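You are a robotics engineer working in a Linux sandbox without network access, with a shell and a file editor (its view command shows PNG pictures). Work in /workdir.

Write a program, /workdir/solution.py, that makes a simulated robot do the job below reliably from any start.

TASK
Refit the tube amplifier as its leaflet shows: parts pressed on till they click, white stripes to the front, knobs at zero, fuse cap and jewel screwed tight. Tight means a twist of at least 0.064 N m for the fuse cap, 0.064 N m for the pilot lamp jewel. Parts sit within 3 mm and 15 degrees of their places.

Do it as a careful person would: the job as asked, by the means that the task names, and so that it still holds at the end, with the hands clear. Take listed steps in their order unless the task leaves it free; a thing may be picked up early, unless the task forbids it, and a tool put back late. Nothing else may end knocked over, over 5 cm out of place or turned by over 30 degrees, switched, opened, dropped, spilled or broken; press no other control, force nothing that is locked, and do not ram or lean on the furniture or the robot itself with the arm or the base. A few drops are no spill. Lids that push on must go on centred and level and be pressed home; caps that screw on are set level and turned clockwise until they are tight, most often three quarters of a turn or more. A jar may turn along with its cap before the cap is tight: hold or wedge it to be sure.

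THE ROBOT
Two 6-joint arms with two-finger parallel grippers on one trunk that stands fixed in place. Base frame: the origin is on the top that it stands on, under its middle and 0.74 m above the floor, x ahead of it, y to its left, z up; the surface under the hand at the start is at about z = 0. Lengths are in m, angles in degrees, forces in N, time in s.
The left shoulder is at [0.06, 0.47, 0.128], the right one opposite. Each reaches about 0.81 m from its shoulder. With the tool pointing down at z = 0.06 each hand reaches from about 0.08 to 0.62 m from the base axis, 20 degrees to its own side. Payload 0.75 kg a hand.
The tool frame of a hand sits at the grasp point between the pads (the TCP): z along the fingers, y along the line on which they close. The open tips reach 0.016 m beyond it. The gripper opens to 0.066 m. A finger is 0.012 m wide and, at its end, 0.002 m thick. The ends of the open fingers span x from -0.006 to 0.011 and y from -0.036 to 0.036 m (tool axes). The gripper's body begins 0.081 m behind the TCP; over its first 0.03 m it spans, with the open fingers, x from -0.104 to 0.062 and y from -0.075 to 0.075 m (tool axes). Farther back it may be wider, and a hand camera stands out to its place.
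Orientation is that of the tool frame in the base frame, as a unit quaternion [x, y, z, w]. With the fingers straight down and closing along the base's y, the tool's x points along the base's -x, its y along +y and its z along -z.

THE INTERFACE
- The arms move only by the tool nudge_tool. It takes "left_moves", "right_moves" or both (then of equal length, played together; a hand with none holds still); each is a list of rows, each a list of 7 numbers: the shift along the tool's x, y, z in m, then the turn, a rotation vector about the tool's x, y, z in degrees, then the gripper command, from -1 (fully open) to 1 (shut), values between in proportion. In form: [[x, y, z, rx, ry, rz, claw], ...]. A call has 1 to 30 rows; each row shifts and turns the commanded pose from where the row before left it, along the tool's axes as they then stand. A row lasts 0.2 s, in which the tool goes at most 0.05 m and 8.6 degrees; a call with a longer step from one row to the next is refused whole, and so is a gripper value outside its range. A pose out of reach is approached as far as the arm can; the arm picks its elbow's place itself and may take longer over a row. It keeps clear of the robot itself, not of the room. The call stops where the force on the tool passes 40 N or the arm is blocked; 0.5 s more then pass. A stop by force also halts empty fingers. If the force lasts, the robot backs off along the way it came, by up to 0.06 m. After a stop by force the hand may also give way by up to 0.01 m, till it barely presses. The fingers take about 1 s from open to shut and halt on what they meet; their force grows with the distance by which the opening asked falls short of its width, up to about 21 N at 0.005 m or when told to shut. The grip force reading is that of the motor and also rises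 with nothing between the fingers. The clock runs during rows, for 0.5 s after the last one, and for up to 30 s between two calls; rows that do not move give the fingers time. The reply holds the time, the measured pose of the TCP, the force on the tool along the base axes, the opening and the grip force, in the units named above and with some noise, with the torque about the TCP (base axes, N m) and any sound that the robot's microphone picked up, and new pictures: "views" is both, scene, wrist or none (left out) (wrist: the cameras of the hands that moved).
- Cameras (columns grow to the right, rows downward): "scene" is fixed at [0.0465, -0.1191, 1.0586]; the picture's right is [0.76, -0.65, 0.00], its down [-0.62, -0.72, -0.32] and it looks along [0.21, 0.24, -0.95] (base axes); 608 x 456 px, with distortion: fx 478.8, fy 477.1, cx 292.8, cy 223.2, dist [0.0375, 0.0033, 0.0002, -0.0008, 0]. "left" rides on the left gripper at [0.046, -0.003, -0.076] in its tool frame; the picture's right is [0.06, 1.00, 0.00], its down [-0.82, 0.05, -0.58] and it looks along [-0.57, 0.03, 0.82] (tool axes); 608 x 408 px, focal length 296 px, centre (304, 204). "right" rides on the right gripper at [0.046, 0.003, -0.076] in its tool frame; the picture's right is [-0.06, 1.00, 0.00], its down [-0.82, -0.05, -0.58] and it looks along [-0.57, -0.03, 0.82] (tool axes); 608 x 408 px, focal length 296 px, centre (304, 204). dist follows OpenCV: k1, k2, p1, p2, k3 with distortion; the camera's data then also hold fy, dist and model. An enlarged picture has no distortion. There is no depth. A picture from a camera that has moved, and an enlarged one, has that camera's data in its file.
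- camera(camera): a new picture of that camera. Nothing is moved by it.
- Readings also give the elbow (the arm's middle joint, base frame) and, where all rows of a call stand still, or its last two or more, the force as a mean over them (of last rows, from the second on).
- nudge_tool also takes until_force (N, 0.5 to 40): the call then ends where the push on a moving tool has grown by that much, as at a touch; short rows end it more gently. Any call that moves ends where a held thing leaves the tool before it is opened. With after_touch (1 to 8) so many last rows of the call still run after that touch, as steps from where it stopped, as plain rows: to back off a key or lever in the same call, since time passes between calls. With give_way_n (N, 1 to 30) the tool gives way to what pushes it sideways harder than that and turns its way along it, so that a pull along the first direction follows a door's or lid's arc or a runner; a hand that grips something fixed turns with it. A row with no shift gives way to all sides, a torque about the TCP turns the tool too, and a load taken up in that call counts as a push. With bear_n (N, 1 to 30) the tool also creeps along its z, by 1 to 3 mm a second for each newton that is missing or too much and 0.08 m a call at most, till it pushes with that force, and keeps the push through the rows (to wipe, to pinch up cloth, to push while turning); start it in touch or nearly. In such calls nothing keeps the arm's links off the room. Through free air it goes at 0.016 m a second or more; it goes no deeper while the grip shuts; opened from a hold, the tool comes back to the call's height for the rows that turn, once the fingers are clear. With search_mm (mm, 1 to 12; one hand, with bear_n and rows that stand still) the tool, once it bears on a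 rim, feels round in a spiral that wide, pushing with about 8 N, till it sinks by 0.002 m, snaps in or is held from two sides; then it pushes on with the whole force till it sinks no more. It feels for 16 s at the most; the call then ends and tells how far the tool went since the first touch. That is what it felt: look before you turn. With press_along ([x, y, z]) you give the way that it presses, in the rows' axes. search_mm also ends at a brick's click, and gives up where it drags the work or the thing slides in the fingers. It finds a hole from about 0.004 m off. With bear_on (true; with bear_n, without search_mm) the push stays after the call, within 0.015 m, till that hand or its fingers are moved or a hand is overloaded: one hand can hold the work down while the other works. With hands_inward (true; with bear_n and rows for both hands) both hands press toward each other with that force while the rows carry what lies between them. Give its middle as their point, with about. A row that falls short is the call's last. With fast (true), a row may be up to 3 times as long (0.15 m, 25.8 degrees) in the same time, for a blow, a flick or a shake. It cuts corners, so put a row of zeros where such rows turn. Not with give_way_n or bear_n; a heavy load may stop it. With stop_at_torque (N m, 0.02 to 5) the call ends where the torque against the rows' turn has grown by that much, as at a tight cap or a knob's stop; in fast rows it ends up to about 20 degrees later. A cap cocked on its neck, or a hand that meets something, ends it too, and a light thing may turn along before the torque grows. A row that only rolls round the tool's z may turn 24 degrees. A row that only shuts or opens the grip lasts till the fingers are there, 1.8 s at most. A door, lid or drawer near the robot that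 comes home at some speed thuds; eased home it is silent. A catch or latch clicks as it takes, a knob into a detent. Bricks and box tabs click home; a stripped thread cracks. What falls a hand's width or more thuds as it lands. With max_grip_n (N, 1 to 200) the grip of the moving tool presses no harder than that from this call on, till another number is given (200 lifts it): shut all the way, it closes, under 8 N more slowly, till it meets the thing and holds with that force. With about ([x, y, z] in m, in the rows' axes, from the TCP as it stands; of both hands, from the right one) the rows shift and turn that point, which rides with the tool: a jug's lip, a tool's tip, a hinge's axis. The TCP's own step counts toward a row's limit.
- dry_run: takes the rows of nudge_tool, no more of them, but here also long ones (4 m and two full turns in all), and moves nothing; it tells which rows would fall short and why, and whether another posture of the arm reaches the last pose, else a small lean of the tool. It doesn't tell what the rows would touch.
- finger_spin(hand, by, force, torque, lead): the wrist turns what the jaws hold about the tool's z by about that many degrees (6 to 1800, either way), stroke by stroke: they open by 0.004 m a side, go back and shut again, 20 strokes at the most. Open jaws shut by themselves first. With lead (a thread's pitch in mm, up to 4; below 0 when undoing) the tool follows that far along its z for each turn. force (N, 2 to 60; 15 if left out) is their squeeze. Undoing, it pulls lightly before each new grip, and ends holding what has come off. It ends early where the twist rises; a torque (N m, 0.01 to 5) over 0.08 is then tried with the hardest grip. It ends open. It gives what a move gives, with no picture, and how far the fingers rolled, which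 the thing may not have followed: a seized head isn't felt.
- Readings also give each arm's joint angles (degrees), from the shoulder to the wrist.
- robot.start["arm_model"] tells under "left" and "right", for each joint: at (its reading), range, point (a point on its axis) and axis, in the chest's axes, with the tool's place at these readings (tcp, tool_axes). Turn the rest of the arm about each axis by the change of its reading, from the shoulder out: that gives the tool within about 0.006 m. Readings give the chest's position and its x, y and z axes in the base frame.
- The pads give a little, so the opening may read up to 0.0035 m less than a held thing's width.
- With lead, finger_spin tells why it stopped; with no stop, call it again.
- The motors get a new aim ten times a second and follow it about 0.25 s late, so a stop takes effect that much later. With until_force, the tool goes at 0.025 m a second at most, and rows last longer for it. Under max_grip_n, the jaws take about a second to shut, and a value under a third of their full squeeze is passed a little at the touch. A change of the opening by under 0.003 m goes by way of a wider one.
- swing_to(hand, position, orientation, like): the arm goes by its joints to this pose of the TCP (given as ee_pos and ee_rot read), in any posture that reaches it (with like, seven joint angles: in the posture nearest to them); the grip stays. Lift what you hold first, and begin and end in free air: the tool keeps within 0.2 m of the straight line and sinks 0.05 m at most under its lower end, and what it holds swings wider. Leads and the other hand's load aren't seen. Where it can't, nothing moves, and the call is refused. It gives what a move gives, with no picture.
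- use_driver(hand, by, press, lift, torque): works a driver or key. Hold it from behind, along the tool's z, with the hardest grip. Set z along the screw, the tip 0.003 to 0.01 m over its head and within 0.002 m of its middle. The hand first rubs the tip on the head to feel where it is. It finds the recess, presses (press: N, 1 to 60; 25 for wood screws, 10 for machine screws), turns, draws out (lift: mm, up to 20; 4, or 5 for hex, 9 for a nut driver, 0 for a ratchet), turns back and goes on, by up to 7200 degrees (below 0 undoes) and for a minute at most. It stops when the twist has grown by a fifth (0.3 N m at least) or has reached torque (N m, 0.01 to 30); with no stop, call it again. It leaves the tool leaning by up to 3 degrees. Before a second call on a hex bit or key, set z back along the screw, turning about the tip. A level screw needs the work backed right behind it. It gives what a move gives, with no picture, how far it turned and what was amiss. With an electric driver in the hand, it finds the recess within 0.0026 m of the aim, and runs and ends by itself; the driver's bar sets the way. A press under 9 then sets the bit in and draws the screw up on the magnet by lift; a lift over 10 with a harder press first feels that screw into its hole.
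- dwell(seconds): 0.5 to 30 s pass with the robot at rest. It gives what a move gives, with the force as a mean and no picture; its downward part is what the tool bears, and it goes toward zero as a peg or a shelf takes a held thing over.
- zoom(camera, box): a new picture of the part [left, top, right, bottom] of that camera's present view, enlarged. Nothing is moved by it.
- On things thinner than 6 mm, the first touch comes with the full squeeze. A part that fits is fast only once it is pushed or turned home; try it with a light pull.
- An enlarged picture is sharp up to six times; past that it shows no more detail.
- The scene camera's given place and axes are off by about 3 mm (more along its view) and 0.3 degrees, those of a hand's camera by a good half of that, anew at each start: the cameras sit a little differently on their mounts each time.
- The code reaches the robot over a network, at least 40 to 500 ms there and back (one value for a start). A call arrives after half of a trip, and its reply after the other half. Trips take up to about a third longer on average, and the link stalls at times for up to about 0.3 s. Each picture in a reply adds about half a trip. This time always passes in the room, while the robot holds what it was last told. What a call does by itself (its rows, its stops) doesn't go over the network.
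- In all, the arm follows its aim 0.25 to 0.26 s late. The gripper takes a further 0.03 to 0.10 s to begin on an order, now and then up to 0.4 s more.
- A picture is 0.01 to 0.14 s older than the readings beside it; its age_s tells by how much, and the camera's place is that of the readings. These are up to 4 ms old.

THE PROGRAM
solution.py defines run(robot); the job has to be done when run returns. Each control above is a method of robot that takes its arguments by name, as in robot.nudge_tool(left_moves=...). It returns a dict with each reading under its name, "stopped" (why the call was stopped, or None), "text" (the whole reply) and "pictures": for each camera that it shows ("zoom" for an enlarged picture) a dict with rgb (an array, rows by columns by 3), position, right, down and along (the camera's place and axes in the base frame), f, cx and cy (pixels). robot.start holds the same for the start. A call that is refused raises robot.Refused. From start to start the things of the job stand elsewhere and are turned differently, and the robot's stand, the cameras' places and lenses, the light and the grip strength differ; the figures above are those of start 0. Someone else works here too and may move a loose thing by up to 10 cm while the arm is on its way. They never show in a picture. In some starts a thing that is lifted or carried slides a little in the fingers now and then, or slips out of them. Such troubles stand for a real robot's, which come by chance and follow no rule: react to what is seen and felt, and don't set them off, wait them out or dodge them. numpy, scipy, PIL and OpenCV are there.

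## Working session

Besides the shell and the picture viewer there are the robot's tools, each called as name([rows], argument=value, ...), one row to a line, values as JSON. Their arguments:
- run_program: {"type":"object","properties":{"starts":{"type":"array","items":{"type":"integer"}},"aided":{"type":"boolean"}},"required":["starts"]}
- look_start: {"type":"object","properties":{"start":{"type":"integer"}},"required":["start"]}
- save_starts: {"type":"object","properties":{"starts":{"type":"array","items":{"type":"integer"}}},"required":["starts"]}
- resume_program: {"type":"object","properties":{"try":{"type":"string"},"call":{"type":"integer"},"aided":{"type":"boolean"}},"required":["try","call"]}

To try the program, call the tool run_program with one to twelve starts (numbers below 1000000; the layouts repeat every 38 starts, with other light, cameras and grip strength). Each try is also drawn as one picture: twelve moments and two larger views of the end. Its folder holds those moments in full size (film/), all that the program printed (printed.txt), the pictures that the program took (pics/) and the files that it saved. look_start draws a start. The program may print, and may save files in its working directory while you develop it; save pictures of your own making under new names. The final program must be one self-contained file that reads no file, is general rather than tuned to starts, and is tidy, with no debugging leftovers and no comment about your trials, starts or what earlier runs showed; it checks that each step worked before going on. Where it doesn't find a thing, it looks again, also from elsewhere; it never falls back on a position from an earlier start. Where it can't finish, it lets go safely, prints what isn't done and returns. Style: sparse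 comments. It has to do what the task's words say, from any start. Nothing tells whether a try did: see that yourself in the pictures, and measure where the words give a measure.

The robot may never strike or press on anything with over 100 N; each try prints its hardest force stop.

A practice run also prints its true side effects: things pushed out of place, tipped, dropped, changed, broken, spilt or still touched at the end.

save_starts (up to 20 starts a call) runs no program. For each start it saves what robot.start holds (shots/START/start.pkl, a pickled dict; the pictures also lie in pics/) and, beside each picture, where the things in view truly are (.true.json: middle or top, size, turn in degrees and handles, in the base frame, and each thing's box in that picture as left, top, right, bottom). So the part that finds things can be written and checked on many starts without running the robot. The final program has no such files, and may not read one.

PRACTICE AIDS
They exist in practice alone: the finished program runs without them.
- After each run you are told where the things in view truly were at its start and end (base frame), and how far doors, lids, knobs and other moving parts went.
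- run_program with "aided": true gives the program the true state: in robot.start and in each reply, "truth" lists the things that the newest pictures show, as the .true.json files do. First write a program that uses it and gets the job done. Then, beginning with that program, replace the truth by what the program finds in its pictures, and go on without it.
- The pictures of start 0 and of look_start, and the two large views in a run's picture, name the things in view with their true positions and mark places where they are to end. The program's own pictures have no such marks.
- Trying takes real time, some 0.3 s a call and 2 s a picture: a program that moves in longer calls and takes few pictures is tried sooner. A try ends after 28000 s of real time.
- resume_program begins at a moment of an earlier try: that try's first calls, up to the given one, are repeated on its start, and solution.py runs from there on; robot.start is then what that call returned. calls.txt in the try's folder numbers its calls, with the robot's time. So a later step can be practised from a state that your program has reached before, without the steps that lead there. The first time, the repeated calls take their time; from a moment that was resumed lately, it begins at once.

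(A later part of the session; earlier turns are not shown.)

run_program(starts=[191,196,199,201,203,206,219,200,202,204,207,208])

```text
start 191: the program ran to its end; ended at 1769 s after 1055 calls; force stops 0; side effects: none; picture: runs/031_start191/film.png
truly, at the start (base frame, m): cartridge fuse middle [0.315, 0.166, 0.02], turned 89.0 degrees; power tube middle [0.479, 0.269, 0.057], turned -71.0 degrees; power tube middle [0.423, 0.164, 0.057], turned -126.0 degrees; rectifier tube middle [0.477, 0.163, 0.052], turned -41.0 degrees; filter capacitor middle [0.137, 0.195, 0.038], turned 134.0 degrees; filter capacitor middle [0.264, 0.391, 0.038], turned -9.0 degrees; preamp tube middle [0.424, 0.217, 0.042], turned -91.0 degrees; tube shield middle [0.453, -0.285, 0.032], turned 81.0 degrees; preamp tube middle [0.371, 0.271, 0.042], turned -51.0 degrees; tube shield middle [0.648, -0.258, 0.032], turned 99.0 degrees; preamp tube middle [0.369, 0.165, 0.042], turned -11.0 degrees; tube shield middle [0.507, -0.089, 0.032], turned -129.0 degrees; amplifier knob middle [0.181, -0.169, 0.01], turned 109.0 degrees; amplifier knob middle [0.254, -0.256, 0.01], turned -90.0 degrees; amplifier knob middle [0.326, -0.23, 0.01], turned -117.0 degrees; amplifier knob middle [0.254, -0.303, 0.01], turned -127.0 degrees
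truly, at the end (base frame, m): power tube middle [0.397, 0.017, 0.108], turned -97.0 degrees; power tube middle [0.397, 0.077, 0.108], turned -91.0 degrees; rectifier tube middle [0.397, -0.043, 0.103], turned -96.0 degrees; filter capacitor middle [0.329, -0.151, 0.095], turned -90.0 degrees; filter capacitor middle [0.329, -0.093, 0.095], turned -90.0 degrees; tube shield middle [0.331, -0.033, 0.089], turned 166.0 degrees; tube shield middle [0.331, 0.077, 0.089], turned -148.0 degrees; tube shield middle [0.331, 0.022, 0.089], turned -54.0 degrees; amplifier knob middle [0.275, 0.049, 0.068], turned -90.0 degrees; amplifier knob middle [0.275, 0.09, 0.068], turned -90.0 degrees; amplifier knob middle [0.275, -0.074, 0.068], turned -90.0 degrees; amplifier knob middle [0.275, -0.033, 0.068], turned -90.0 degrees; amplifier knob middle [0.275, 0.008, 0.068], turned -88.0 degrees; fuse cap middle [0.273, -0.16, 0.081], turned -105.0 degrees; pilot lamp jewel middle [0.273, -0.118, 0.074], turned 44.0 degrees; service case middle [0.321, -0.51, 0.017], turned -90.0 degrees

start 196: the program ran to its end; ended at 1905 s after 953 calls; force stops 0; side effects: none; picture: runs/031_start196/film.png
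truly, at the start (base frame, m): cartridge fuse middle [0.292, 0.254, 0.02], turned 89.0 degrees; power tube middle [0.456, 0.356, 0.057], turned -71.0 degrees; power tube middle [0.4, 0.251, 0.057], turned -126.0 degrees; rectifier tube middle [0.454, 0.25, 0.052], turned -41.0 degrees; filter capacitor middle [0.148, 0.099, 0.038], turned -75.0 degrees; filter capacitor middle [0.381, 0.479, 0.038], turned 85.0 degrees; preamp tube middle [0.401, 0.304, 0.042], turned -91.0 degrees; tube shield middle [0.09, -0.195, 0.032], turned 121.0 degrees; preamp tube middle [0.348, 0.359, 0.042], turned -51.0 degrees; tube shield middle [0.47, -0.066, 0.032], turned -92.0 degrees; preamp tube middle [0.346, 0.253, 0.042], turned -11.0 degrees; tube shield middle [0.495, -0.001, 0.032], turned -96.0 degrees; amplifier knob middle [0.187, -0.194, 0.01], turned -73.0 degrees; amplifier knob middle [0.265, -0.164, 0.01], turned -93.0 degrees; amplifier knob middle [0.336, -0.184, 0.01], turned -27.0 degrees; amplifier knob middle [0.32, -0.246, 0.01], turned 83.0 degrees
truly, at the end (base frame, m): power tube middle [0.397, 0.067, 0.108], turned -94.0 degrees; power tube middle [0.397, 0.127, 0.108], turned -89.0 degrees; rectifier tube middle [0.397, 0.007, 0.103], turned -95.0 degrees; filter capacitor middle [0.329, -0.101, 0.095], turned -89.0 degrees; filter capacitor middle [0.329, -0.043, 0.095], turned -90.0 degrees; tube shield middle [0.331, 0.017, 0.089], turned 130.0 degrees; tube shield middle [0.331, 0.072, 0.089], turned -117.0 degrees; tube shield middle [0.331, 0.127, 0.089], turned 84.0 degrees; amplifier knob middle [0.275, 0.14, 0.068], turned -90.0 degrees; amplifier knob middle [0.275, -0.024, 0.068], turned -89.0 degrees; amplifier knob middle [0.275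, 0.099, 0.068], turned -90.0 degrees; amplifier knob middle [0.275, 0.017, 0.068], turned -90.0 degrees; amplifier knob middle [0.275, 0.058, 0.068], turned -82.0 degrees; fuse cap middle [0.273, -0.11, 0.081], turned -76.0 degrees; pilot lamp jewel middle [0.273, -0.068, 0.074], turned -116.0 degrees; service case middle [0.321, -0.46, 0.017], turned -90.0 degrees

start 199: the program ran to its end; ended at 1969 s after 986 calls; force stops 0; side effects: none; picture: runs/031_start199/film.png
truly, at the start (base frame, m): cartridge fuse middle [0.264, 0.237, 0.02], turned 101.0 degrees; power tube middle [0.402, 0.372, 0.057], turned -59.0 degrees; power tube middle [0.37, 0.258, 0.057], turned -114.0 degrees; rectifier tube middle [0.423, 0.268, 0.052], turned -29.0 degrees; filter capacitor middle [0.125, 0.085, 0.038], turned -109.0 degrees; filter capacitor middle [0.487, 0.031, 0.038], turned 90.0 degrees; preamp tube middle [0.359, 0.31, 0.042], turned -79.0 degrees; tube shield middle [0.45, -0.275, 0.032], turned 129.0 degrees; preamp tube middle [0.296, 0.351, 0.042], turned -39.0 degrees; tube shield middle [0.506, -0.098, 0.032], turned 158.0 degrees; preamp tube middle [0.317, 0.247, 0.042], turned 1.0 degrees; tube shield middle [0.551, -0.181, 0.032], turned 69.0 degrees; amplifier knob middle [0.136, -0.131, 0.01], turned -41.0 degrees; amplifier knob middle [0.252, -0.212, 0.01], turned 174.0 degrees; amplifier knob middle [0.332, -0.19, 0.01], turned -81.0 degrees; amplifier knob middle [0.239, -0.26, 0.01], turned -159.0 degrees
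truly, at the end (base frame, m): power tube middle [0.397, 0.067, 0.108], turned -92.0 degrees; power tube middle [0.397, 0.127, 0.108], turned -84.0 degrees; rectifier tube middle [0.397, 0.007, 0.103], turned -91.0 degrees; filter capacitor middle [0.329, -0.101, 0.095], turned -90.0 degrees; filter capacitor middle [0.329, -0.043, 0.095], turned -90.0 degrees; tube shield middle [0.331, 0.017, 0.089], turned -63.0 degrees; tube shield middle [0.331, 0.072, 0.089], turned 93.0 degrees; tube shield middle [0.331, 0.127, 0.089], turned -150.0 degrees; amplifier knob middle [0.275, 0.14, 0.068], turned -90.0 degrees; amplifier knob middle [0.275, 0.017, 0.068], turned -90.0 degrees; amplifier knob middle [0.275, 0.099, 0.068], turned -90.0 degrees; amplifier knob middle [0.275, -0.024, 0.068], turned -91.0 degrees; amplifier knob middle [0.275, 0.058, 0.068], turned -84.0 degrees; fuse cap middle [0.273, -0.11, 0.081], turned -40.0 degrees; pilot lamp jewel middle [0.273, -0.068, 0.074], turned 155.0 degrees; service case middle [0.321, -0.46, 0.017], turned -90.0 degrees

start 201: the program ran to its end; ended at 1829 s after 1013 calls; force stops 0; side effects: none; picture: runs/031_start201/film.png
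truly, at the start (base frame, m): cartridge fuse middle [0.307, 0.235, 0.02], turned 88.0 degrees; power tube middle [0.472, 0.335, 0.057], turned -72.0 degrees; power tube middle [0.415, 0.231, 0.057], turned -127.0 degrees; rectifier tube middle [0.468, 0.229, 0.052], turned -42.0 degrees; filter capacitor middle [0.177, 0.311, 0.038], turned -105.0 degrees; filter capacitor middle [0.333, 0.419, 0.038], turned -46.0 degrees; preamp tube middle [0.416, 0.284, 0.042], turned -92.0 degrees; tube shield middle [0.151, -0.186, 0.032], turned -177.0 degrees; preamp tube middle [0.365, 0.339, 0.042], turned -52.0 degrees; tube shield middle [0.486, 0.056, 0.032], turned -76.0 degrees; preamp tube middle [0.361, 0.233, 0.042], turned -12.0 degrees; tube shield middle [0.209, -0.138, 0.032], turned -146.0 degrees; amplifier knob middle [0.171, -0.053, 0.01], turned -124.0 degrees; amplifier knob middle [0.203, -0.212, 0.01], turned -43.0 degrees; amplifier knob middle [0.219, -0.057, 0.01], turned -2.0 degrees; amplifier knob middle [0.264, -0.239, 0.01], turned -138.0 degrees
truly, at the end (base frame, m): power tube middle [0.397, 0.067, 0.108], turned -88.0 degrees; power tube middle [0.397, 0.127, 0.108], turned -86.0 degrees; rectifier tube middle [0.397, 0.007, 0.103], turned -87.0 degrees; filter capacitor middle [0.329, -0.043, 0.095], turned -90.0 degrees; filter capacitor middle [0.329, -0.101, 0.095], turned -90.0 degrees; tube shield middle [0.331, 0.127, 0.089], turned -167.0 degrees; tube shield middle [0.331, 0.017, 0.089], turned -63.0 degrees; tube shield middle [0.331, 0.072, 0.089], turned -150.0 degrees; amplifier knob middle [0.275, 0.14, 0.068], turned -90.0 degrees; amplifier knob middle [0.275, 0.058, 0.068], turned -87.0 degrees; amplifier knob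 middle [0.275, -0.024, 0.068], turned -90.0 degrees; amplifier knob middle [0.275, 0.017, 0.068], turned -90.0 degrees; amplifier knob middle [0.275, 0.099, 0.068], turned -90.0 degrees; fuse cap middle [0.273, -0.11, 0.081], turned 127.0 degrees; pilot lamp jewel middle [0.273, -0.068, 0.074], turned 179.0 degrees; service case middle [0.321, -0.46, 0.017], turned -90.0 degrees

start 203: the program ran to its end; ended at 1855 s after 1004 calls; force stops 0; side effects: none; picture: runs/031_start203/film.png
truly, at the start (base frame, m): cartridge fuse middle [0.33, 0.209, 0.02], turned 92.0 degrees; power tube middle [0.488, 0.321, 0.057], turned -68.0 degrees; power tube middle [0.438, 0.213, 0.057], turned -123.0 degrees; rectifier tube middle [0.492, 0.215, 0.052], turned -38.0 degrees; filter capacitor middle [0.49, 0.268, 0.044], turned -103.0 degrees; filter capacitor middle [0.326, 0.42, 0.038], turned 112.0 degrees; preamp tube middle [0.436, 0.266, 0.042], turned -88.0 degrees; tube shield middle [0.159, -0.121, 0.032], turned -17.0 degrees; preamp tube middle [0.38, 0.317, 0.042], turned -48.0 degrees; tube shield middle [0.487, -0.16, 0.032], turned -116.0 degrees; preamp tube middle [0.384, 0.211, 0.042], turned -8.0 degrees; tube shield middle [0.556, -0.182, 0.032], turned -21.0 degrees; amplifier knob middle [0.253, -0.2, 0.01], turned -153.0 degrees; amplifier knob middle [0.187, -0.193, 0.01], turned -94.0 degrees; amplifier knob middle [0.298, -0.176, 0.01], turned -99.0 degrees; amplifier knob middle [0.302, -0.23, 0.01], turned -110.0 degrees
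truly, at the end (base frame, m): power tube middle [0.397, 0.067, 0.108], turned -91.0 degrees; power tube middle [0.397, 0.127, 0.108], turned -86.0 degrees; rectifier tube middle [0.397, 0.007, 0.103], turned -91.0 degrees; filter capacitor middle [0.329, -0.043, 0.095], turned -89.0 degrees; filter capacitor middle [0.329, -0.101, 0.095], turned -90.0 degrees; tube shield middle [0.331, 0.017, 0.089], turned 23.0 degrees; tube shield middle [0.331, 0.072, 0.089], turned -80.0 degrees; preamp tube middle [0.331, 0.127, 0.086], turned -60.0 degrees; tube shield middle [0.331, 0.127, 0.089], turned 88.0 degrees; amplifier knob middle [0.275, 0.058, 0.068], turned -83.0 degrees; amplifier knob middle [0.275, 0.14, 0.068], turned -89.0 degrees; amplifier knob middle [0.275, -0.024, 0.068], turned -90.0 degrees; amplifier knob middle [0.275, 0.017, 0.068], turned -90.0 degrees; amplifier knob middle [0.275, 0.099, 0.068], turned -90.0 degrees; fuse cap middle [0.273, -0.11, 0.081], turned 150.0 degrees; pilot lamp jewel middle [0.273, -0.068, 0.074], turned -107.0 degrees

start 206: the program ran to its end; ended at 1688 s after 1064 calls; force stops 0; side effects: none; picture: runs/031_start206/film.png
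truly, at the start (base frame, m): cartridge fuse middle [0.324, 0.273, 0.02], turned 104.0 degrees; power tube middle [0.429, 0.299, 0.057], turned -111.0 degrees; rectifier tube middle [0.482, 0.311, 0.052], turned -26.0 degrees; filter capacitor middle [0.193, 0.086, 0.038], turned 143.0 degrees; filter capacitor middle [0.223, 0.369, 0.017], turned 104.0 degrees; preamp tube middle [0.417, 0.35, 0.042], turned -76.0 degrees; tube shield middle [0.205, -0.084, 0.032], turned -151.0 degrees; preamp tube middle [0.352, 0.389, 0.042], turned -36.0 degrees; tube shield middle [0.477, 0.092, 0.032], turned 117.0 degrees; preamp tube middle [0.377, 0.286, 0.042], turned 4.0 degrees; tube shield middle [0.605, -0.119, 0.032], turned -27.0 degrees; amplifier knob middle [0.185, -0.021, 0.01], turned -104.0 degrees; amplifier knob middle [0.21, -0.183, 0.01], turned -73.0 degrees; amplifier knob middle [0.316, -0.134, 0.01], turned -30.0 degrees; amplifier knob middle [0.437, -0.125, 0.01], turned 91.0 degrees; amplifier knob middle [0.501, -0.087, 0.01], turned -103.0 degrees
truly, at the end (base frame, m): power tube middle [0.397, 0.117, 0.108], turned -87.0 degrees; power tube middle [0.397, 0.177, 0.108], turned -87.0 degrees; rectifier tube middle [0.397, 0.057, 0.103], turned -91.0 degrees; filter capacitor middle [0.329, -0.051, 0.095], turned -90.0 degrees; filter capacitor middle [0.329, 0.007, 0.095], turned -88.0 degrees; tube shield middle [0.331, 0.067, 0.089], turned 166.0 degrees; preamp tube middle [0.331, 0.177, 0.086], turned -111.0 degrees; tube shield middle [0.331, 0.122, 0.089], turned -158.0 degrees; tube shield middle [0.331, 0.177, 0.089], turned 67.0 degrees; amplifier knob middle [0.275, 0.19, 0.068], turned -90.0 degrees; amplifier knob middle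 [0.275, 0.149, 0.068], turned -90.0 degrees; amplifier knob middle [0.275, 0.108, 0.068], turned -90.0 degrees; amplifier knob middle [0.275, 0.026, 0.068], turned -91.0 degrees; amplifier knob middle [0.275, 0.067, 0.068], turned -92.0 degrees; fuse cap middle [0.273, -0.06, 0.081], turned -140.0 degrees; pilot lamp jewel middle [0.273, -0.018, 0.074], turned 122.0 degrees

start 219: the program ran to its end; ended at 2005 s after 1108 calls; force stops 0; side effects: none; picture: runs/031_start219/film.png
truly, at the start (base frame, m): power tube middle [0.381, 0.358, 0.057], turned -59.0 degrees; power tube middle [0.348, 0.243, 0.057], turned -114.0 degrees; rectifier tube middle [0.401, 0.254, 0.052], turned -29.0 degrees; filter capacitor middle [0.487, 0.313, 0.038], turned -84.0 degrees; filter capacitor middle [0.145, 0.285, 0.017], turned 111.0 degrees; preamp tube middle [0.338, 0.295, 0.042], turned -79.0 degrees; tube shield middle [0.176, 0.019, 0.032], turned 131.0 degrees; preamp tube middle [0.275, 0.337, 0.042], turned -39.0 degrees; tube shield middle [0.151, -0.201, 0.032], turned -55.0 degrees; preamp tube middle [0.295, 0.233, 0.042], turned 1.0 degrees; tube shield middle [0.459, -0.269, 0.032], turned 51.0 degrees; amplifier knob middle [0.186, -0.063, 0.01], turned 35.0 degrees; amplifier knob middle [0.234, -0.26, 0.01], turned -97.0 degrees; amplifier knob middle [0.267, -0.184, 0.01], turned -26.0 degrees; amplifier knob middle [0.214, -0.129, 0.01], turned -95.0 degrees; pilot bulb middle [0.191, 0.195, 0.006], turned 103.0 degrees
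truly, at the end (base frame, m): power tube middle [0.397, 0.067, 0.108], turned -88.0 degrees; power tube middle [0.397, 0.127, 0.108], turned -85.0 degrees; rectifier tube middle [0.397, 0.007, 0.103], turned -89.0 degrees; filter capacitor middle [0.329, -0.101, 0.095], turned -90.0 degrees; filter capacitor middle [0.329, -0.043, 0.095], turned -91.0 degrees; tube shield middle [0.331, 0.017, 0.089], turned 130.0 degrees; tube shield middle [0.331, 0.072, 0.089], turned -161.0 degrees; preamp tube middle [0.331, 0.127, 0.086], turned -41.0 degrees; tube shield middle [0.331, 0.127, 0.089], turned 100.0 degrees; amplifier knob middle [0.275, 0.14, 0.068], turned -90.0 degrees; amplifier knob middle [0.275, -0.024, 0.068], turned -90.0 degrees; amplifier knob middle [0.275, 0.099, 0.068], turned -90.0 degrees; amplifier knob middle [0.275, 0.058, 0.068], turned -90.0 degrees; amplifier knob middle [0.275, 0.017, 0.068], turned -90.0 degrees; fuse cap middle [0.273, -0.11, 0.081], turned -27.0 degrees; pilot lamp jewel middle [0.273, -0.068, 0.074], turned -44.0 degrees

start 200: the program ran to its end; ended at 1905 s after 1028 calls; force stops 0; side effects: none; picture: runs/031_start200/film.png
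truly, at the start (base frame, m): cartridge fuse middle [0.288, 0.216, 0.02], turned 95.0 degrees; power tube middle [0.44, 0.336, 0.057], turned -65.0 degrees; power tube middle [0.395, 0.226, 0.057], turned -120.0 degrees; rectifier tube middle [0.449, 0.23, 0.052], turned -35.0 degrees; filter capacitor middle [0.182, 0.251, 0.038], turned -47.0 degrees; filter capacitor middle [0.554, 0.359, 0.038], turned -119.0 degrees; preamp tube middle [0.391, 0.278, 0.042], turned -85.0 degrees; tube shield middle [0.097, -0.067, 0.032], turned 17.0 degrees; preamp tube middle [0.332, 0.327, 0.042], turned -45.0 degrees; tube shield middle [0.184, -0.225, 0.032], turned 110.0 degrees; preamp tube middle [0.342, 0.221, 0.042], turned -5.0 degrees; tube shield middle [0.502, -0.197, 0.032], turned -163.0 degrees; amplifier knob middle [0.145, -0.107, 0.01], turned -120.0 degrees; amplifier knob middle [0.241, -0.204, 0.01], turned -60.0 degrees; amplifier knob middle [0.318, -0.17, 0.01], turned 4.0 degrees; amplifier knob middle [0.439, -0.177, 0.01], turned -109.0 degrees
truly, at the end (base frame, m): power tube middle [0.397, 0.067, 0.108], turned -91.0 degrees; power tube middle [0.397, 0.127, 0.108], turned -87.0 degrees; rectifier tube middle [0.397, 0.007, 0.103], turned -90.0 degrees; filter capacitor middle [0.329, -0.101, 0.095], turned -90.0 degrees; filter capacitor middle [0.329, -0.043, 0.095], turned -89.0 degrees; tube shield middle [0.331, 0.017, 0.089], turned 129.0 degrees; tube shield middle [0.331, 0.127, 0.089], turned 133.0 degrees; tube shield middle [0.331, 0.072, 0.089], turned -123.0 degrees; amplifier knob middle [0.275, 0.14, 0.068], turned -90.0 degrees; amplifier knob middle [0.275, 0.099, 0.068], turned -90.0 degrees; amplifier knob middle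 [0.275, -0.024, 0.068], turned -91.0 degrees; amplifier knob middle [0.275, 0.058, 0.068], turned -90.0 degrees; amplifier knob middle [0.275, 0.017, 0.068], turned -90.0 degrees; fuse cap middle [0.273, -0.11, 0.081], turned 32.0 degrees; pilot lamp jewel middle [0.273, -0.068, 0.074], turned -67.0 degrees; service case middle [0.321, -0.46, 0.017], turned -90.0 degrees

start 202: the program ran to its end; ended at 2111 s after 1234 calls; force stops 0; side effects: none; picture: runs/031_start202/film.png
truly, at the start (base frame, m): power tube middle [0.373, 0.367, 0.057], turned -86.0 degrees; power tube middle [0.291, 0.281, 0.057], turned -141.0 degrees; rectifier tube middle [0.343, 0.266, 0.052], turned -56.0 degrees; filter capacitor middle [0.485, 0.416, 0.038], turned -177.0 degrees; filter capacitor middle [0.484, 0.294, 0.038], turned 123.0 degrees; preamp tube middle [0.306, 0.331, 0.042], turned -106.0 degrees; tube shield middle [0.525, -0.136, 0.032], turned 101.0 degrees; preamp tube middle [0.269, 0.397, 0.042], turned -66.0 degrees; tube shield middle [0.473, -0.191, 0.032], turned -174.0 degrees; preamp tube middle [0.24, 0.296, 0.042], turned -26.0 degrees; tube shield middle [0.196, -0.091, 0.032], turned -160.0 degrees; amplifier knob middle [0.277, -0.121, 0.01], turned -110.0 degrees; amplifier knob middle [0.202, -0.215, 0.01], turned -48.0 degrees; amplifier knob middle [0.326, -0.134, 0.01], turned -40.0 degrees; amplifier knob middle [0.257, -0.186, 0.01], turned -126.0 degrees; amplifier knob middle [0.469, -0.127, 0.01], turned -79.0 degrees
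truly, at the end (base frame, m): power tube middle [0.397, 0.117, 0.108], turned -92.0 degrees; power tube middle [0.397, 0.177, 0.108], turned -88.0 degrees; rectifier tube middle [0.397, 0.057, 0.103], turned -91.0 degrees; filter capacitor middle [0.329, -0.051, 0.095], turned -90.0 degrees; filter capacitor middle [0.329, 0.007, 0.095], turned -90.0 degrees; tube shield middle [0.331, 0.177, 0.089], turned 150.0 degrees; tube shield middle [0.331, 0.122, 0.089], turned -88.0 degrees; tube shield middle [0.331, 0.067, 0.089], turned 177.0 degrees; amplifier knob middle [0.275, 0.026, 0.068], turned -90.0 degrees; amplifier knob middle [0.275, 0.067, 0.068], turned -91.0 degrees; amplifier knob middle [0.275, 0.108, 0.068], turned -90.0 degrees; amplifier knob middle [0.275, 0.19, 0.068], turned -89.0 degrees; amplifier knob middle [0.275, 0.149, 0.068], turned -91.0 degrees; fuse cap middle [0.273, -0.06, 0.081], turned -18.0 degrees; pilot lamp jewel middle [0.273, -0.018, 0.074], turned -42.0 degrees; service case middle [0.321, -0.41, 0.017], turned -90.0 degrees
not done: a part that came loose has not clicked home again

start 204: the program ran to its end; ended at 2131 s after 1310 calls; force stops 0; side effects: none; picture: runs/031_start204/film.png
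truly, at the start (base frame, m): cartridge fuse middle [0.307, 0.172, 0.02], turned 99.0 degrees; power tube middle [0.413, 0.188, 0.057], turned -116.0 degrees; rectifier tube middle [0.467, 0.197, 0.052], turned -31.0 degrees; filter capacitor middle [0.625, 0.243, 0.038], turned 155.0 degrees; filter capacitor middle [0.556, 0.362, 0.038], turned -155.0 degrees; preamp tube middle [0.405, 0.241, 0.042], turned -81.0 degrees; tube shield middle [0.504, -0.228, 0.032], turned -32.0 degrees; preamp tube middle [0.344, 0.285, 0.042], turned -41.0 degrees; tube shield middle [0.506, -0.105, 0.032], turned 14.0 degrees; preamp tube middle [0.36, 0.18, 0.042], turned -1.0 degrees; tube shield middle [0.474, -0.169, 0.032], turned -118.0 degrees; amplifier knob middle [0.213, -0.134, 0.01], turned -109.0 degrees; amplifier knob middle [0.166, -0.245, 0.01], turned -9.0 degrees; amplifier knob middle [0.307, -0.299, 0.01], turned 16.0 degrees; amplifier knob middle [0.398, -0.219, 0.01], turned -84.0 degrees; pilot bulb middle [0.151, -0.1, 0.014], turned 78.0 degrees
truly, at the end (base frame, m): power tube middle [0.397, 0.017, 0.108], turned -88.0 degrees; power tube middle [0.397, 0.077, 0.108], turned -85.0 degrees; rectifier tube middle [0.397, -0.043, 0.103], turned -86.0 degrees; filter capacitor middle [0.329, -0.151, 0.095], turned -85.0 degrees; filter capacitor middle [0.329, -0.093, 0.095], turned -90.0 degrees; tube shield middle [0.331, -0.033, 0.089], turned 125.0 degrees; tube shield middle [0.331, 0.077, 0.089], turned 107.0 degrees; tube shield middle [0.331, 0.022, 0.089], turned 135.0 degrees; amplifier knob middle [0.275, -0.033, 0.068], turned -90.0 degrees; amplifier knob middle [0.275, 0.049, 0.068], turned -90.0 degrees; amplifier knob middle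 [0.275, 0.09, 0.068], turned -90.0 degrees; amplifier knob middle [0.275, 0.008, 0.068], turned -90.0 degrees; amplifier knob middle [0.275, -0.074, 0.068], turned -91.0 degrees; fuse cap middle [0.273, -0.16, 0.081], turned -118.0 degrees; pilot lamp jewel middle [0.273, -0.118, 0.074], turned 65.0 degrees; service case middle [0.321, -0.51, 0.017], turned -90.0 degrees
not done: a part that came loose has not clicked home again

start 207: the program ran to its end; ended at 1668 s after 1004 calls; force stops 0; side effects: none; picture: runs/031_start207/film.png
truly, at the start (base frame, m): cartridge fuse middle [0.285, 0.272, 0.02], turned 90.0 degrees; power tube middle [0.447, 0.377, 0.057], turned -70.0 degrees; power tube middle [0.393, 0.271, 0.057], turned -125.0 degrees; rectifier tube middle [0.447, 0.271, 0.052], turned -40.0 degrees; filter capacitor middle [0.501, 0.103, 0.038], turned -125.0 degrees; filter capacitor middle [0.084, 0.205, 0.038], turned 85.0 degrees; preamp tube middle [0.393, 0.324, 0.042], turned -90.0 degrees; tube shield middle [0.142, -0.002, 0.032], turned -93.0 degrees; preamp tube middle [0.339, 0.378, 0.042], turned -50.0 degrees; tube shield middle [0.497, -0.053, 0.032], turned 152.0 degrees; preamp tube middle [0.339, 0.272, 0.042], turned -10.0 degrees; tube shield middle [0.495, -0.175, 0.032], turned -170.0 degrees; amplifier knob middle [0.202, -0.134, 0.01], turned 140.0 degrees; amplifier knob middle [0.224, -0.215, 0.01], turned -76.0 degrees; amplifier knob middle [0.287, -0.176, 0.01], turned 36.0 degrees; amplifier knob middle [0.305, -0.221, 0.01], turned 89.0 degrees
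truly, at the end (base frame, m): power tube middle [0.397, 0.067, 0.108], turned -87.0 degrees; power tube middle [0.397, 0.127, 0.108], turned -85.0 degrees; rectifier tube middle [0.397, 0.007, 0.103], turned -90.0 degrees; filter capacitor middle [0.329, -0.043, 0.095], turned -90.0 degrees; filter capacitor middle [0.329, -0.101, 0.095], turned -90.0 degrees; tube shield middle [0.331, 0.017, 0.089], turned -8.0 degrees; tube shield middle [0.331, 0.127, 0.089], turned 133.0 degrees; tube shield middle [0.331, 0.072, 0.089], turned -43.0 degrees; amplifier knob middle [0.275, 0.058, 0.068], turned -90.0 degrees; amplifier knob middle [0.275, 0.14, 0.068], turned -89.0 degrees; amplifier knob middle [0.275, 0.017, 0.068], turned -90.0 degrees; amplifier knob middle [0.275, 0.099, 0.068], turned -90.0 degrees; amplifier knob middle [0.275, -0.024, 0.068], turned -90.0 degrees; fuse cap middle [0.273, -0.11, 0.081], turned 11.0 degrees; pilot lamp jewel middle [0.273, -0.068, 0.074], turned -34.0 degrees; service case middle [0.321, -0.46, 0.017], turned -90.0 degrees

start 208: the program ran to its end; ended at 1790 s after 957 calls; force stops 0; side effects: none; picture: runs/031_start208/film.png
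truly, at the start (base frame, m): cartridge fuse middle [0.229, 0.24, 0.02], turned 112.0 degrees; power tube middle [0.338, 0.399, 0.057], turned -48.0 degrees; power tube middle [0.328, 0.281, 0.057], turned -103.0 degrees; rectifier tube middle [0.378, 0.301, 0.052], turned -18.0 degrees; filter capacitor middle [0.572, 0.398, 0.038], turned -54.0 degrees; filter capacitor middle [0.5, 0.342, 0.038], turned 84.0 degrees; preamp tube middle [0.308, 0.33, 0.042], turned -68.0 degrees; tube shield middle [0.491, -0.26, 0.032], turned 55.0 degrees; preamp tube middle [0.238, 0.358, 0.042], turned -28.0 degrees; tube shield middle [0.479, 0.068, 0.032], turned -152.0 degrees; preamp tube middle [0.278, 0.26, 0.042], turned 12.0 degrees; tube shield middle [0.538, -0.181, 0.032], turned -176.0 degrees; amplifier knob middle [0.205, -0.071, 0.01], turned -146.0 degrees; amplifier knob middle [0.275, -0.234, 0.01], turned 64.0 degrees; amplifier knob middle [0.327, -0.198, 0.01], turned 105.0 degrees; amplifier knob middle [0.214, -0.247, 0.01], turned -116.0 degrees
truly, at the end (base frame, m): power tube middle [0.397, 0.067, 0.108], turned -92.0 degrees; power tube middle [0.397, 0.128, 0.108], turned -77.0 degrees; rectifier tube middle [0.397, 0.007, 0.103], turned -90.0 degrees; filter capacitor middle [0.329, -0.101, 0.095], turned -90.0 degrees; filter capacitor middle [0.329, -0.043, 0.095], turned -89.0 degrees; tube shield middle [0.331, 0.072, 0.089], turned 29.0 degrees; tube shield middle [0.331, 0.017, 0.089], turned -160.0 degrees; tube shield middle [0.331, 0.127, 0.089], turned -129.0 degrees; amplifier knob middle [0.275, 0.14, 0.068], turned -91.0 degrees; amplifier knob middle [0.275, 0.017, 0.068], turned -90.0 degrees; amplifier knob middle [0.275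, -0.024, 0.068], turned -90.0 degrees; amplifier knob middle [0.275, 0.058, 0.068], turned -89.0 degrees; amplifier knob middle [0.275, 0.099, 0.068], turned -90.0 degrees; pilot lamp jewel middle [0.273, -0.068, 0.074], turned -92.0 degrees; service case middle [0.321, -0.46, 0.017], turned -90.0 degrees; tube block middle [0.281, 0.322, 0.01], turned -68.0 degrees
not done: a part that came loose has not clicked home again
```

```bash
cd /workdir && cp -r src src_031 && cp solution.py tmp/solution_031.py && python tools/sum.py -w260 runs/031_start{202,204,208,191,196,199}
```

```text
# 031_start202 t 2104 plain 22 | -a part that came loose has not clicked home again 
    ?bul.61>.72 SURVEY[][]
   fuse0 l c1.9 p8: ex.57 3.2 1.9 1.4 3.7 3.5 3.0 s-1.0
   jewel0 r c12.1 p0: ex.62 roll1+6 <pop> 2.1 <a part has come loose> s4.4
   jewel0 r c12.1 p0: ex.58 roll2+6 1.7 tight1157/1.9
   cap0 r c9.0 p0: ex.46 roll-9+24 1.1 3.0 tight1084/6.2
   knob2 r c4.6 p16: ex.74 0.3 0.6 -1.2 0.7 -2.0 0.7 1.6 1.6 0.9 2.2 P0:-1.1!
# 031_start204 t 2123 plain 22 | -a part that came loose has not clicked home again 
    ?bul.56>.68 SURVEY[][]
   capacitor0 l c12.0 p0 stage: ex.74 <the held thing left the tool; the comma> <the held thing left the tool; the comman> SURVEY[][]
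   capacitor0 r c0.0 p0: ex.05 <the capacitor is not where it was seen> ?cap.73>.49 ?bul.56>.62 SURVEY[][capacitor]
   capacitor1 l c16.7 p-32 stage lying: ex.44 [1° 3.5 -3.1 .83] s1.0
   shield2 l c1.7 p0: ex.86 <pop> <a part has come loose> s3.0
   jewel0 r c11.8 p0: ex.03 <the jewel is not where it was seen> SURVEY[][]
   jewel0 r c12.7 p0: ex.60 roll0+6 1.7 tight1125/14.3
   cap0 r c6.9 p0: ex.42 roll-10+25 0.8 3.2 tight1102/2.1
   knob4 l c3.5 p8: ex.76 -1.2 0.4 1.7 3.4 P0:-0.8!
# 031_start208 t 1782 plain 18 | -a part that came loose has not clicked home again 
    ?cap.53>.59 ?shi.51>.75 ?bul.58>.72 SURVEY[][]
   power1 l c0.4 p0: ex.55 2.9 P15:-1.6! <pop> <NOTE mend power 1 0.0> s0.6 P10:-1.0! <pop> <NOTE mend power 0 17.7> s-0.3 P15:-1.5
   capacitor1 l c2.2 p8: ex.64 2.0 1.8 1.4 0.9 2.0 2.8 P5:-0.2!
   jewel0 r c12.2 p0: ex.67 roll-9+6 2.4 tight1109/4.5
   cap0 r c9.2 p0: ex.47 roll-9+24 2.9 tight1117/2.6
# 031_start191 t 1762 plain 15 | 
    ?bul.64>.76 SURVEY[][]
   shield2 r c164.8 p-40 stage: ex.85 [-4° -5.9 -0.3 .84] s6.9
   fuse0 l c17.2 p-32: ex.76 0.1 0.1 [-5° -2.9 -0.7 .67] 5.4 s-1.2
   jewel0 r c13.7 p0: ex.54 roll1+6 1.5 tight1109/2.8
   cap0 r c7.7 p0: ex.47 roll-10+25 4.3 tight1079/2.9
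   knob1 r c2.0 p0: ex.83 0.3 0.5 0.7 4.0 P10:-0.7!
   knob2 r c3.1 p8: ex.79 2.0 [4° 1.0 -0.5 .62] 6.3 P5:-1.1!
   knob3 r c3.3 p-8: ex.78 0.8 1.9 1.0 0.7 1.9 -0.1 -0.2 0.1 2.8 P0:-0.8!
   knob4 r c3.3 p-8: ex.75 1.8 1.5 0.8 1.0 1.1 1.3 -0.1 4.0 P5:-1.1!
# 031_start196 t 1896 plain 23 | 
    ?bul.53>.79 SURVEY[][]
   jewel0 r c12.2 p0: ex.62 roll1+6 2.5 tight1127/15.2
   cap0 r c6.0 p0: ex.49 roll2+24 4.2 tight1093/2.2
# 031_start199 t 1961 plain 20 | 
    ?bul.47>.54 SURVEY[][bulb]
   power0 l c0.0 p0: ex.59 [0° 0.3 4.9 .57] 3.2 P15:-0.6!
   jewel0 r c12.4 p0: ex.63 roll1+6 1.5 tight1124/15.2
   cap0 r c6.4 p0: ex.50 roll-10+25 3.2 tight1064/2.4
   knob4 r c5.5 p-8: ex.80 1.6 1.6 1.4 1.4 0.8 5.9 P0:-0.7!
```

```bash
cd /workdir && python tools/sum.py -w230 runs/031_start{201,203,206,219,200,207}; grep -h "^lean" runs/031_start*/dev.txt | sort | uniq -c | sort -rn | head
```

```text
# 031_start201 t 1821 plain 16 | 
    ?bul.46>.48 SURVEY[][bulb]
   capacitor1 l c1.7 p8: ex.60 2.0 0.2 5.8 P10:-0.6!
   preamp2 l c0.7 p0: ex.72 [0° 0.1 3.5 .51] -0.5 4.4 P0:0.5!
   shield2 r c6.5 p0 stage: ex.86 <tr8/5> s2.6
   jewel0 r c13.8 p0: ex.60 roll1+6 1.7 tight1276/42.1? tight1319/41.6? tight1360/41.7? tight1402/32.2
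   cap0 r c7.7 p0: ex.50 roll1+19 1.7 2.6 tight1111/5.7
   knob2 r c2.6 p8: ex.82 1.9 1.6 [5° 1.0 -0.6 .66] 1.7 1.9 2.2 P5:-1.7!
   knob3 r c2.9 p0: ex.82 0.7 1.7 6.9 P0:-0.7!
# 031_start203 t 1847 plain 22 | 
    ?bul.64>.76 SURVEY[][]
   rectifier0 l c6.7 p-8: ex.37 4.0 P10:-0.9!
   jewel0 r c9.1 p0: ex.69 roll1+6 2.2 tight1115/7.6
   cap0 r c6.0 p0: ex.49 roll-8+20 4.4 tight1055/15.1
   knob4 r c3.4 p-8: ex.79 1.8 1.6 2.0 1.5 8.2 P0:-1.0!
# 031_start206 t 1681 plain 19 | 
    ?cap.94>.08 ?cap.76>.17 ?cap.67>.44 ?bul.68>.73 SURVEY[][capacitor]
   rectifier0 l c0.7 p0: ex.54 [3° 2.6 -1.7 .50] 7.6 P0:-0.6!
   capacitor1 l c17.1 p-40 stage lying: ex.45 <left hand out of reach, approached as fa> s3.4
   capacitor1 l c0.7 p0: ex.75 1.5 0.8 1.4 1.4 1.0 1.4 5.6 P10:-0.5!
   jewel0 r c12.4 p0: ex.59 roll1+6 2.8 tight1121/5.0
   cap0 r c12.2 p-16 stage: ex.35 [-4° 2.3 -5.2 .42] s5.8
   cap0 r c6.4 p0: ex.49 roll-8+22 4.3 tight1079/0.2
   knob2 r c4.5 p16: ex.72 2.1 1.4 1.4 2.1 2.3 P10:-1.9!
# 031_start219 t 1997 plain 21 | 
    ?cap.73>.19 ?cap.68>.47 ?bul.42>.57 SURVEY[][capacitor,bulb]
   rectifier0 l c1.3 p8: ex.62 1.1 1.6 4.0 P5:0.2!
   capacitor1 l c23.0 p64 stage lying: ex.56 [-3° -1.3 3.8 .55] s3.3
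   capacitor1 l c1.8 p8: ex.03 <the capacitor is not where it was seen> ?cap.72>.19 ?cap.68>.41 ?cap.58>.22 ?cap.54>.17 ?cap.51>.15 ?bul.45>.49 SURVEY[][capacitor,bulb]
   fuse0 l c6.9 p-16: ex.69 2.0 1.9 3.9 s2.3
   jewel0 r c12.2 p0: ex.68 roll-10+6 2.4 tight1026/22.2
   cap0 r c6.2 p0: ex.51 roll-9+24 4.8 tight1087/1.6
# 031_start200 t 1897 plain 20 | 
    ?bul.58>.70 SURVEY[][]
   rectifier0 l c0.9 p8: ex.64 0.5 1.4 2.6 P10:-0.5!
   capacitor0 l c8.8 p-24: ex.77 2.0 1.3 4.5 P0:-1.1!
   jewel0 r c12.2 p0: ex.64 roll-9+6 1.6 tight1116/12.5
   cap0 r c8.4 p0: ex.06 <the cap is not where it was seen> SURVEY[][]
   cap0 r c12.3 p0: ex.39 roll-18+16 3.0 tight1076/1.9
# 031_start207 t 1661 plain 21 | 
    ?bul.57>.64 SURVEY[][]
   capacitor1 l c2.0 p8: ex.56 <tr0/19> 2.1 5.7 P10:-0.7!
   shield2 l c1.8 p0: ex.87 s0.5 P0:-0.5! <pop> <NOTE mend shield 2 0.0> s-0.1 P0:-1.2!
   jewel0 r c17.8 p-16 stage: ex.61 [-4° -4.6 3.3 .62] s-0.8
   jewel0 r c11.8 p0: ex.63 roll0+6 2.0 tight1099/3.4
   cap0 r c7.0 p0: ex.44 roll-9+16 2.6 tight1050/7.8
      5 lean 0 roll 0 half 25
      3 lean 12 roll -7 half 25
      3 lean 0 roll -1 half 25
      2 lean 12 roll -8 half 25
      2 lean 12 roll -11 half 25
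      1 lean 6 roll 0 half 25
      1 lean 12 roll -3 half 25
      1 lean 12 roll -3 half 24
      1 lean 12 roll -10 half 25
      1 lean 12 roll -1 half 23
```

```bash
cd /workdir && grep -n "=====" runs/031_start208/dev.txt | head -4; awk '/===== power 1/{f=1} /===== rectifier/{f=0} f' runs/031_start208/dev.txt | cut -c1-150; echo; for s in 191 196 199 201 203 206 219 200 202 204 207 208; do echo -n "$s: "; awk '/===== (power|rect)/{f=1} /===== capac/{f=0} f && /^rest/{printf "%s  ", $0}' runs/031_start$s/dev.txt; echo; done
```

```text
5:===== power 0 left cost 0.0 pitch 0 [0.35 0.4  0.01]   t 220
20:===== power 1 left cost 0.4 pitch 0 [0.34 0.28 0.01]   t 266
52:===== rectifier 0 left cost 1.5 pitch 8 [0.39 0.3  0.01]   t 366
67:===== capacitor 0 left cost 9.0 pitch 24 [ 0.58  0.4  -0.  ]   t 413
===== power 1 left cost 0.4 pitch 0 [0.34 0.28 0.01]   t 266
examine power [0.   0.7  0.97 0.26] score 0.55
grip power w 27.4 [ 0.31  0.44  0.26 -1.12  1.23 -1.57]
pnp [ 0.23 -0.4   0.06]
refit [ 0.03  0.17 -0.    0.03 -0.51  0.12] wide 0.61 score 0.61
pnp [ 0.21 -0.32 -0.22]
refit [-0.02  0.02  0.    0.01  0.    0.04] wide 0.61 score 0.61
hover [ 0.09 -0.28 -0.33 -0.11 -0.13 -1.32]
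plunge 0 aim [0. 0.] at [ 0.29 -0.03] depth 2.9
press 0 10.0 []
press 5 8.7 []
press 10 -0.8 []
  !! t314  heard: snap
press 15 -1.6 ['snap']
rest [ 0.5  -0.16 -0.34  1.18  0.32 -1.76]
  !! t317  heard: pop
done power loosened 1 t 320 cpu 39
NOTE mend power 1 0.0
pnp [-0.19  0.14 -1.11]
tap short 0.6
press 0 1.3 []
press 5 1.3 []
  !! t343  heard: snap
press 10 -1.0 ['snap']
  !! t344  heard: pop
NOTE mend power 0 17.7
pnp [-0.12 -0.2  -0.63]
tap short -0.3
press 0 -0.9 []
press 5 -1.1 []
press 10 -1.2 []
press 15 -1.5 []

191: rest [-0.63 -0.32  0.16  0.13 -0.29 -0.79]  rest [-0.18 -0.35  0.06  0.88  0.15 -1.26]  rest [-0.01  0.15 -0.99 -0.06  0.1  -0.19]  
196: rest [-0.29 -0.23 -0.27 -0.11  0.04 -1.26]  rest [ 0.23 -0.31  0.09 -0.21  0.47 -1.31]  rest [-0.39  0.19 -0.27  0.23 -0.86 -0.31]  
199: rest [-0.04  0.58 -0.26 -1.44  0.25 -0.64]  rest [-0.39 -0.12  0.2  -0.12 -0.38  4.14]  rest [-0.79  0.26 -0.04 -0.88 -0.65  0.15]  
201: rest [-0.3  -0.66 -0.38  0.49  0.92 -0.74]  rest [ 0.06 -0.12  0.03  0.17  1.51 -0.89]  rest [ 0.09 -0.02 -0.24 -0.25 -0.46 -0.33]  
203: rest [-0.29 -0.34 -0.03  0.3  -0.64 -0.93]  rest [ 0.41 -0.24 -0.23  0.58  0.03 -0.68]  rest [-0.15 -0.34 -0.34  0.32  0.23 -0.98]  
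206: rest [ 0.52 -0.07 -0.31  0.1  -0.36 -0.28]  rest [ 0.34 -0.02 -0.39  0.11 -0.26 -0.28]  rest [ 0.13  0.33 -0.23  0.01 -0.56 -0.58]  
219: rest [-0.61 -0.46 -0.13  0.38 -1.38 -1.06]  rest [ 0.13  0.13 -0.24 -0.02 -0.74 -1.37]  rest [-1.01 -0.78 -0.19  0.58 -0.69  0.1 ]  
200: rest [ 0.44 -0.19  0.2   0.24  0.19 -0.83]  rest [-0.05  0.19 -0.05  0.18 -0.42 -0.96]  rest [-0.34 -0.05 -0.3   0.   -0.16 -0.47]  
202: rest [ 0.35  0.13 -0.49  0.21  0.36 -0.91]  rest [ 0.11  0.16  0.02 -0.01 -0.24 -0.94]  rest [-0.47 -0.46 -0.07  0.63 -0.85 -0.11]  
204: rest [-0.21 -0.22 -0.25  0.61  0.1  -0.53]  rest [-0.35 -0.65  0.25  1.17 -0.4  -0.88]  rest [ 0.09 -0.3  -0.15  1.05  0.02 -0.34]  
207: rest [-0.47 -0.16  0.3   0.41 -0.1  -0.25]  rest [-0.03 -0.11 -0.13  0.5  -0.05 -0.24]  rest [-0.34 -0.04 -0.55  0.26  0.17 -0.56]  
208: rest [-0.41 -0.35  0.11 -0.8  -0.78 -0.35]  rest [ 0.5  -0.16 -0.34  1.18  0.32 -1.76]  rest [-0.44 -0.13  0.39  0.2  -0.11  0.02]  
```

```bash
cd /workdir && ls runs/031_start208 | head -30 | tr '\n' ' '; python tools/kv.py 3 1 runs/031_start208/k0*held_power.pkl runs/031_start208/k0*held_rectifier.pkl
```

```text
calls.txt dev.txt film film.png k001_survey.pkl k002_scrut_capacitor.pkl k003_scrut_shield.pkl k004_bench.pkl k004_scrut_bulb.pkl k005_ex_power.pkl k006_held_power.pkl k007_held_power.pkl k008_ex_power.pkl k009_held_power.pkl k010_held_power.pkl k011_ex_rectifier.pkl k012_held_rectifier.pkl k013_held_rectifier.pkl k014_ex_capacitor.pkl k015_held_capacitor.pkl k016_held_capacitor.pkl k017_ex_capacitor.pkl k018_held_capacitor.pkl k019_held_capacitor.pkl k020_held_capacitor.pkl k021_held_capacitor.pkl k022_held_capacitor.pkl k023_held_capacitor.pkl k024_held_capacitor.pkl k025_ex_preamp.pkl 
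```

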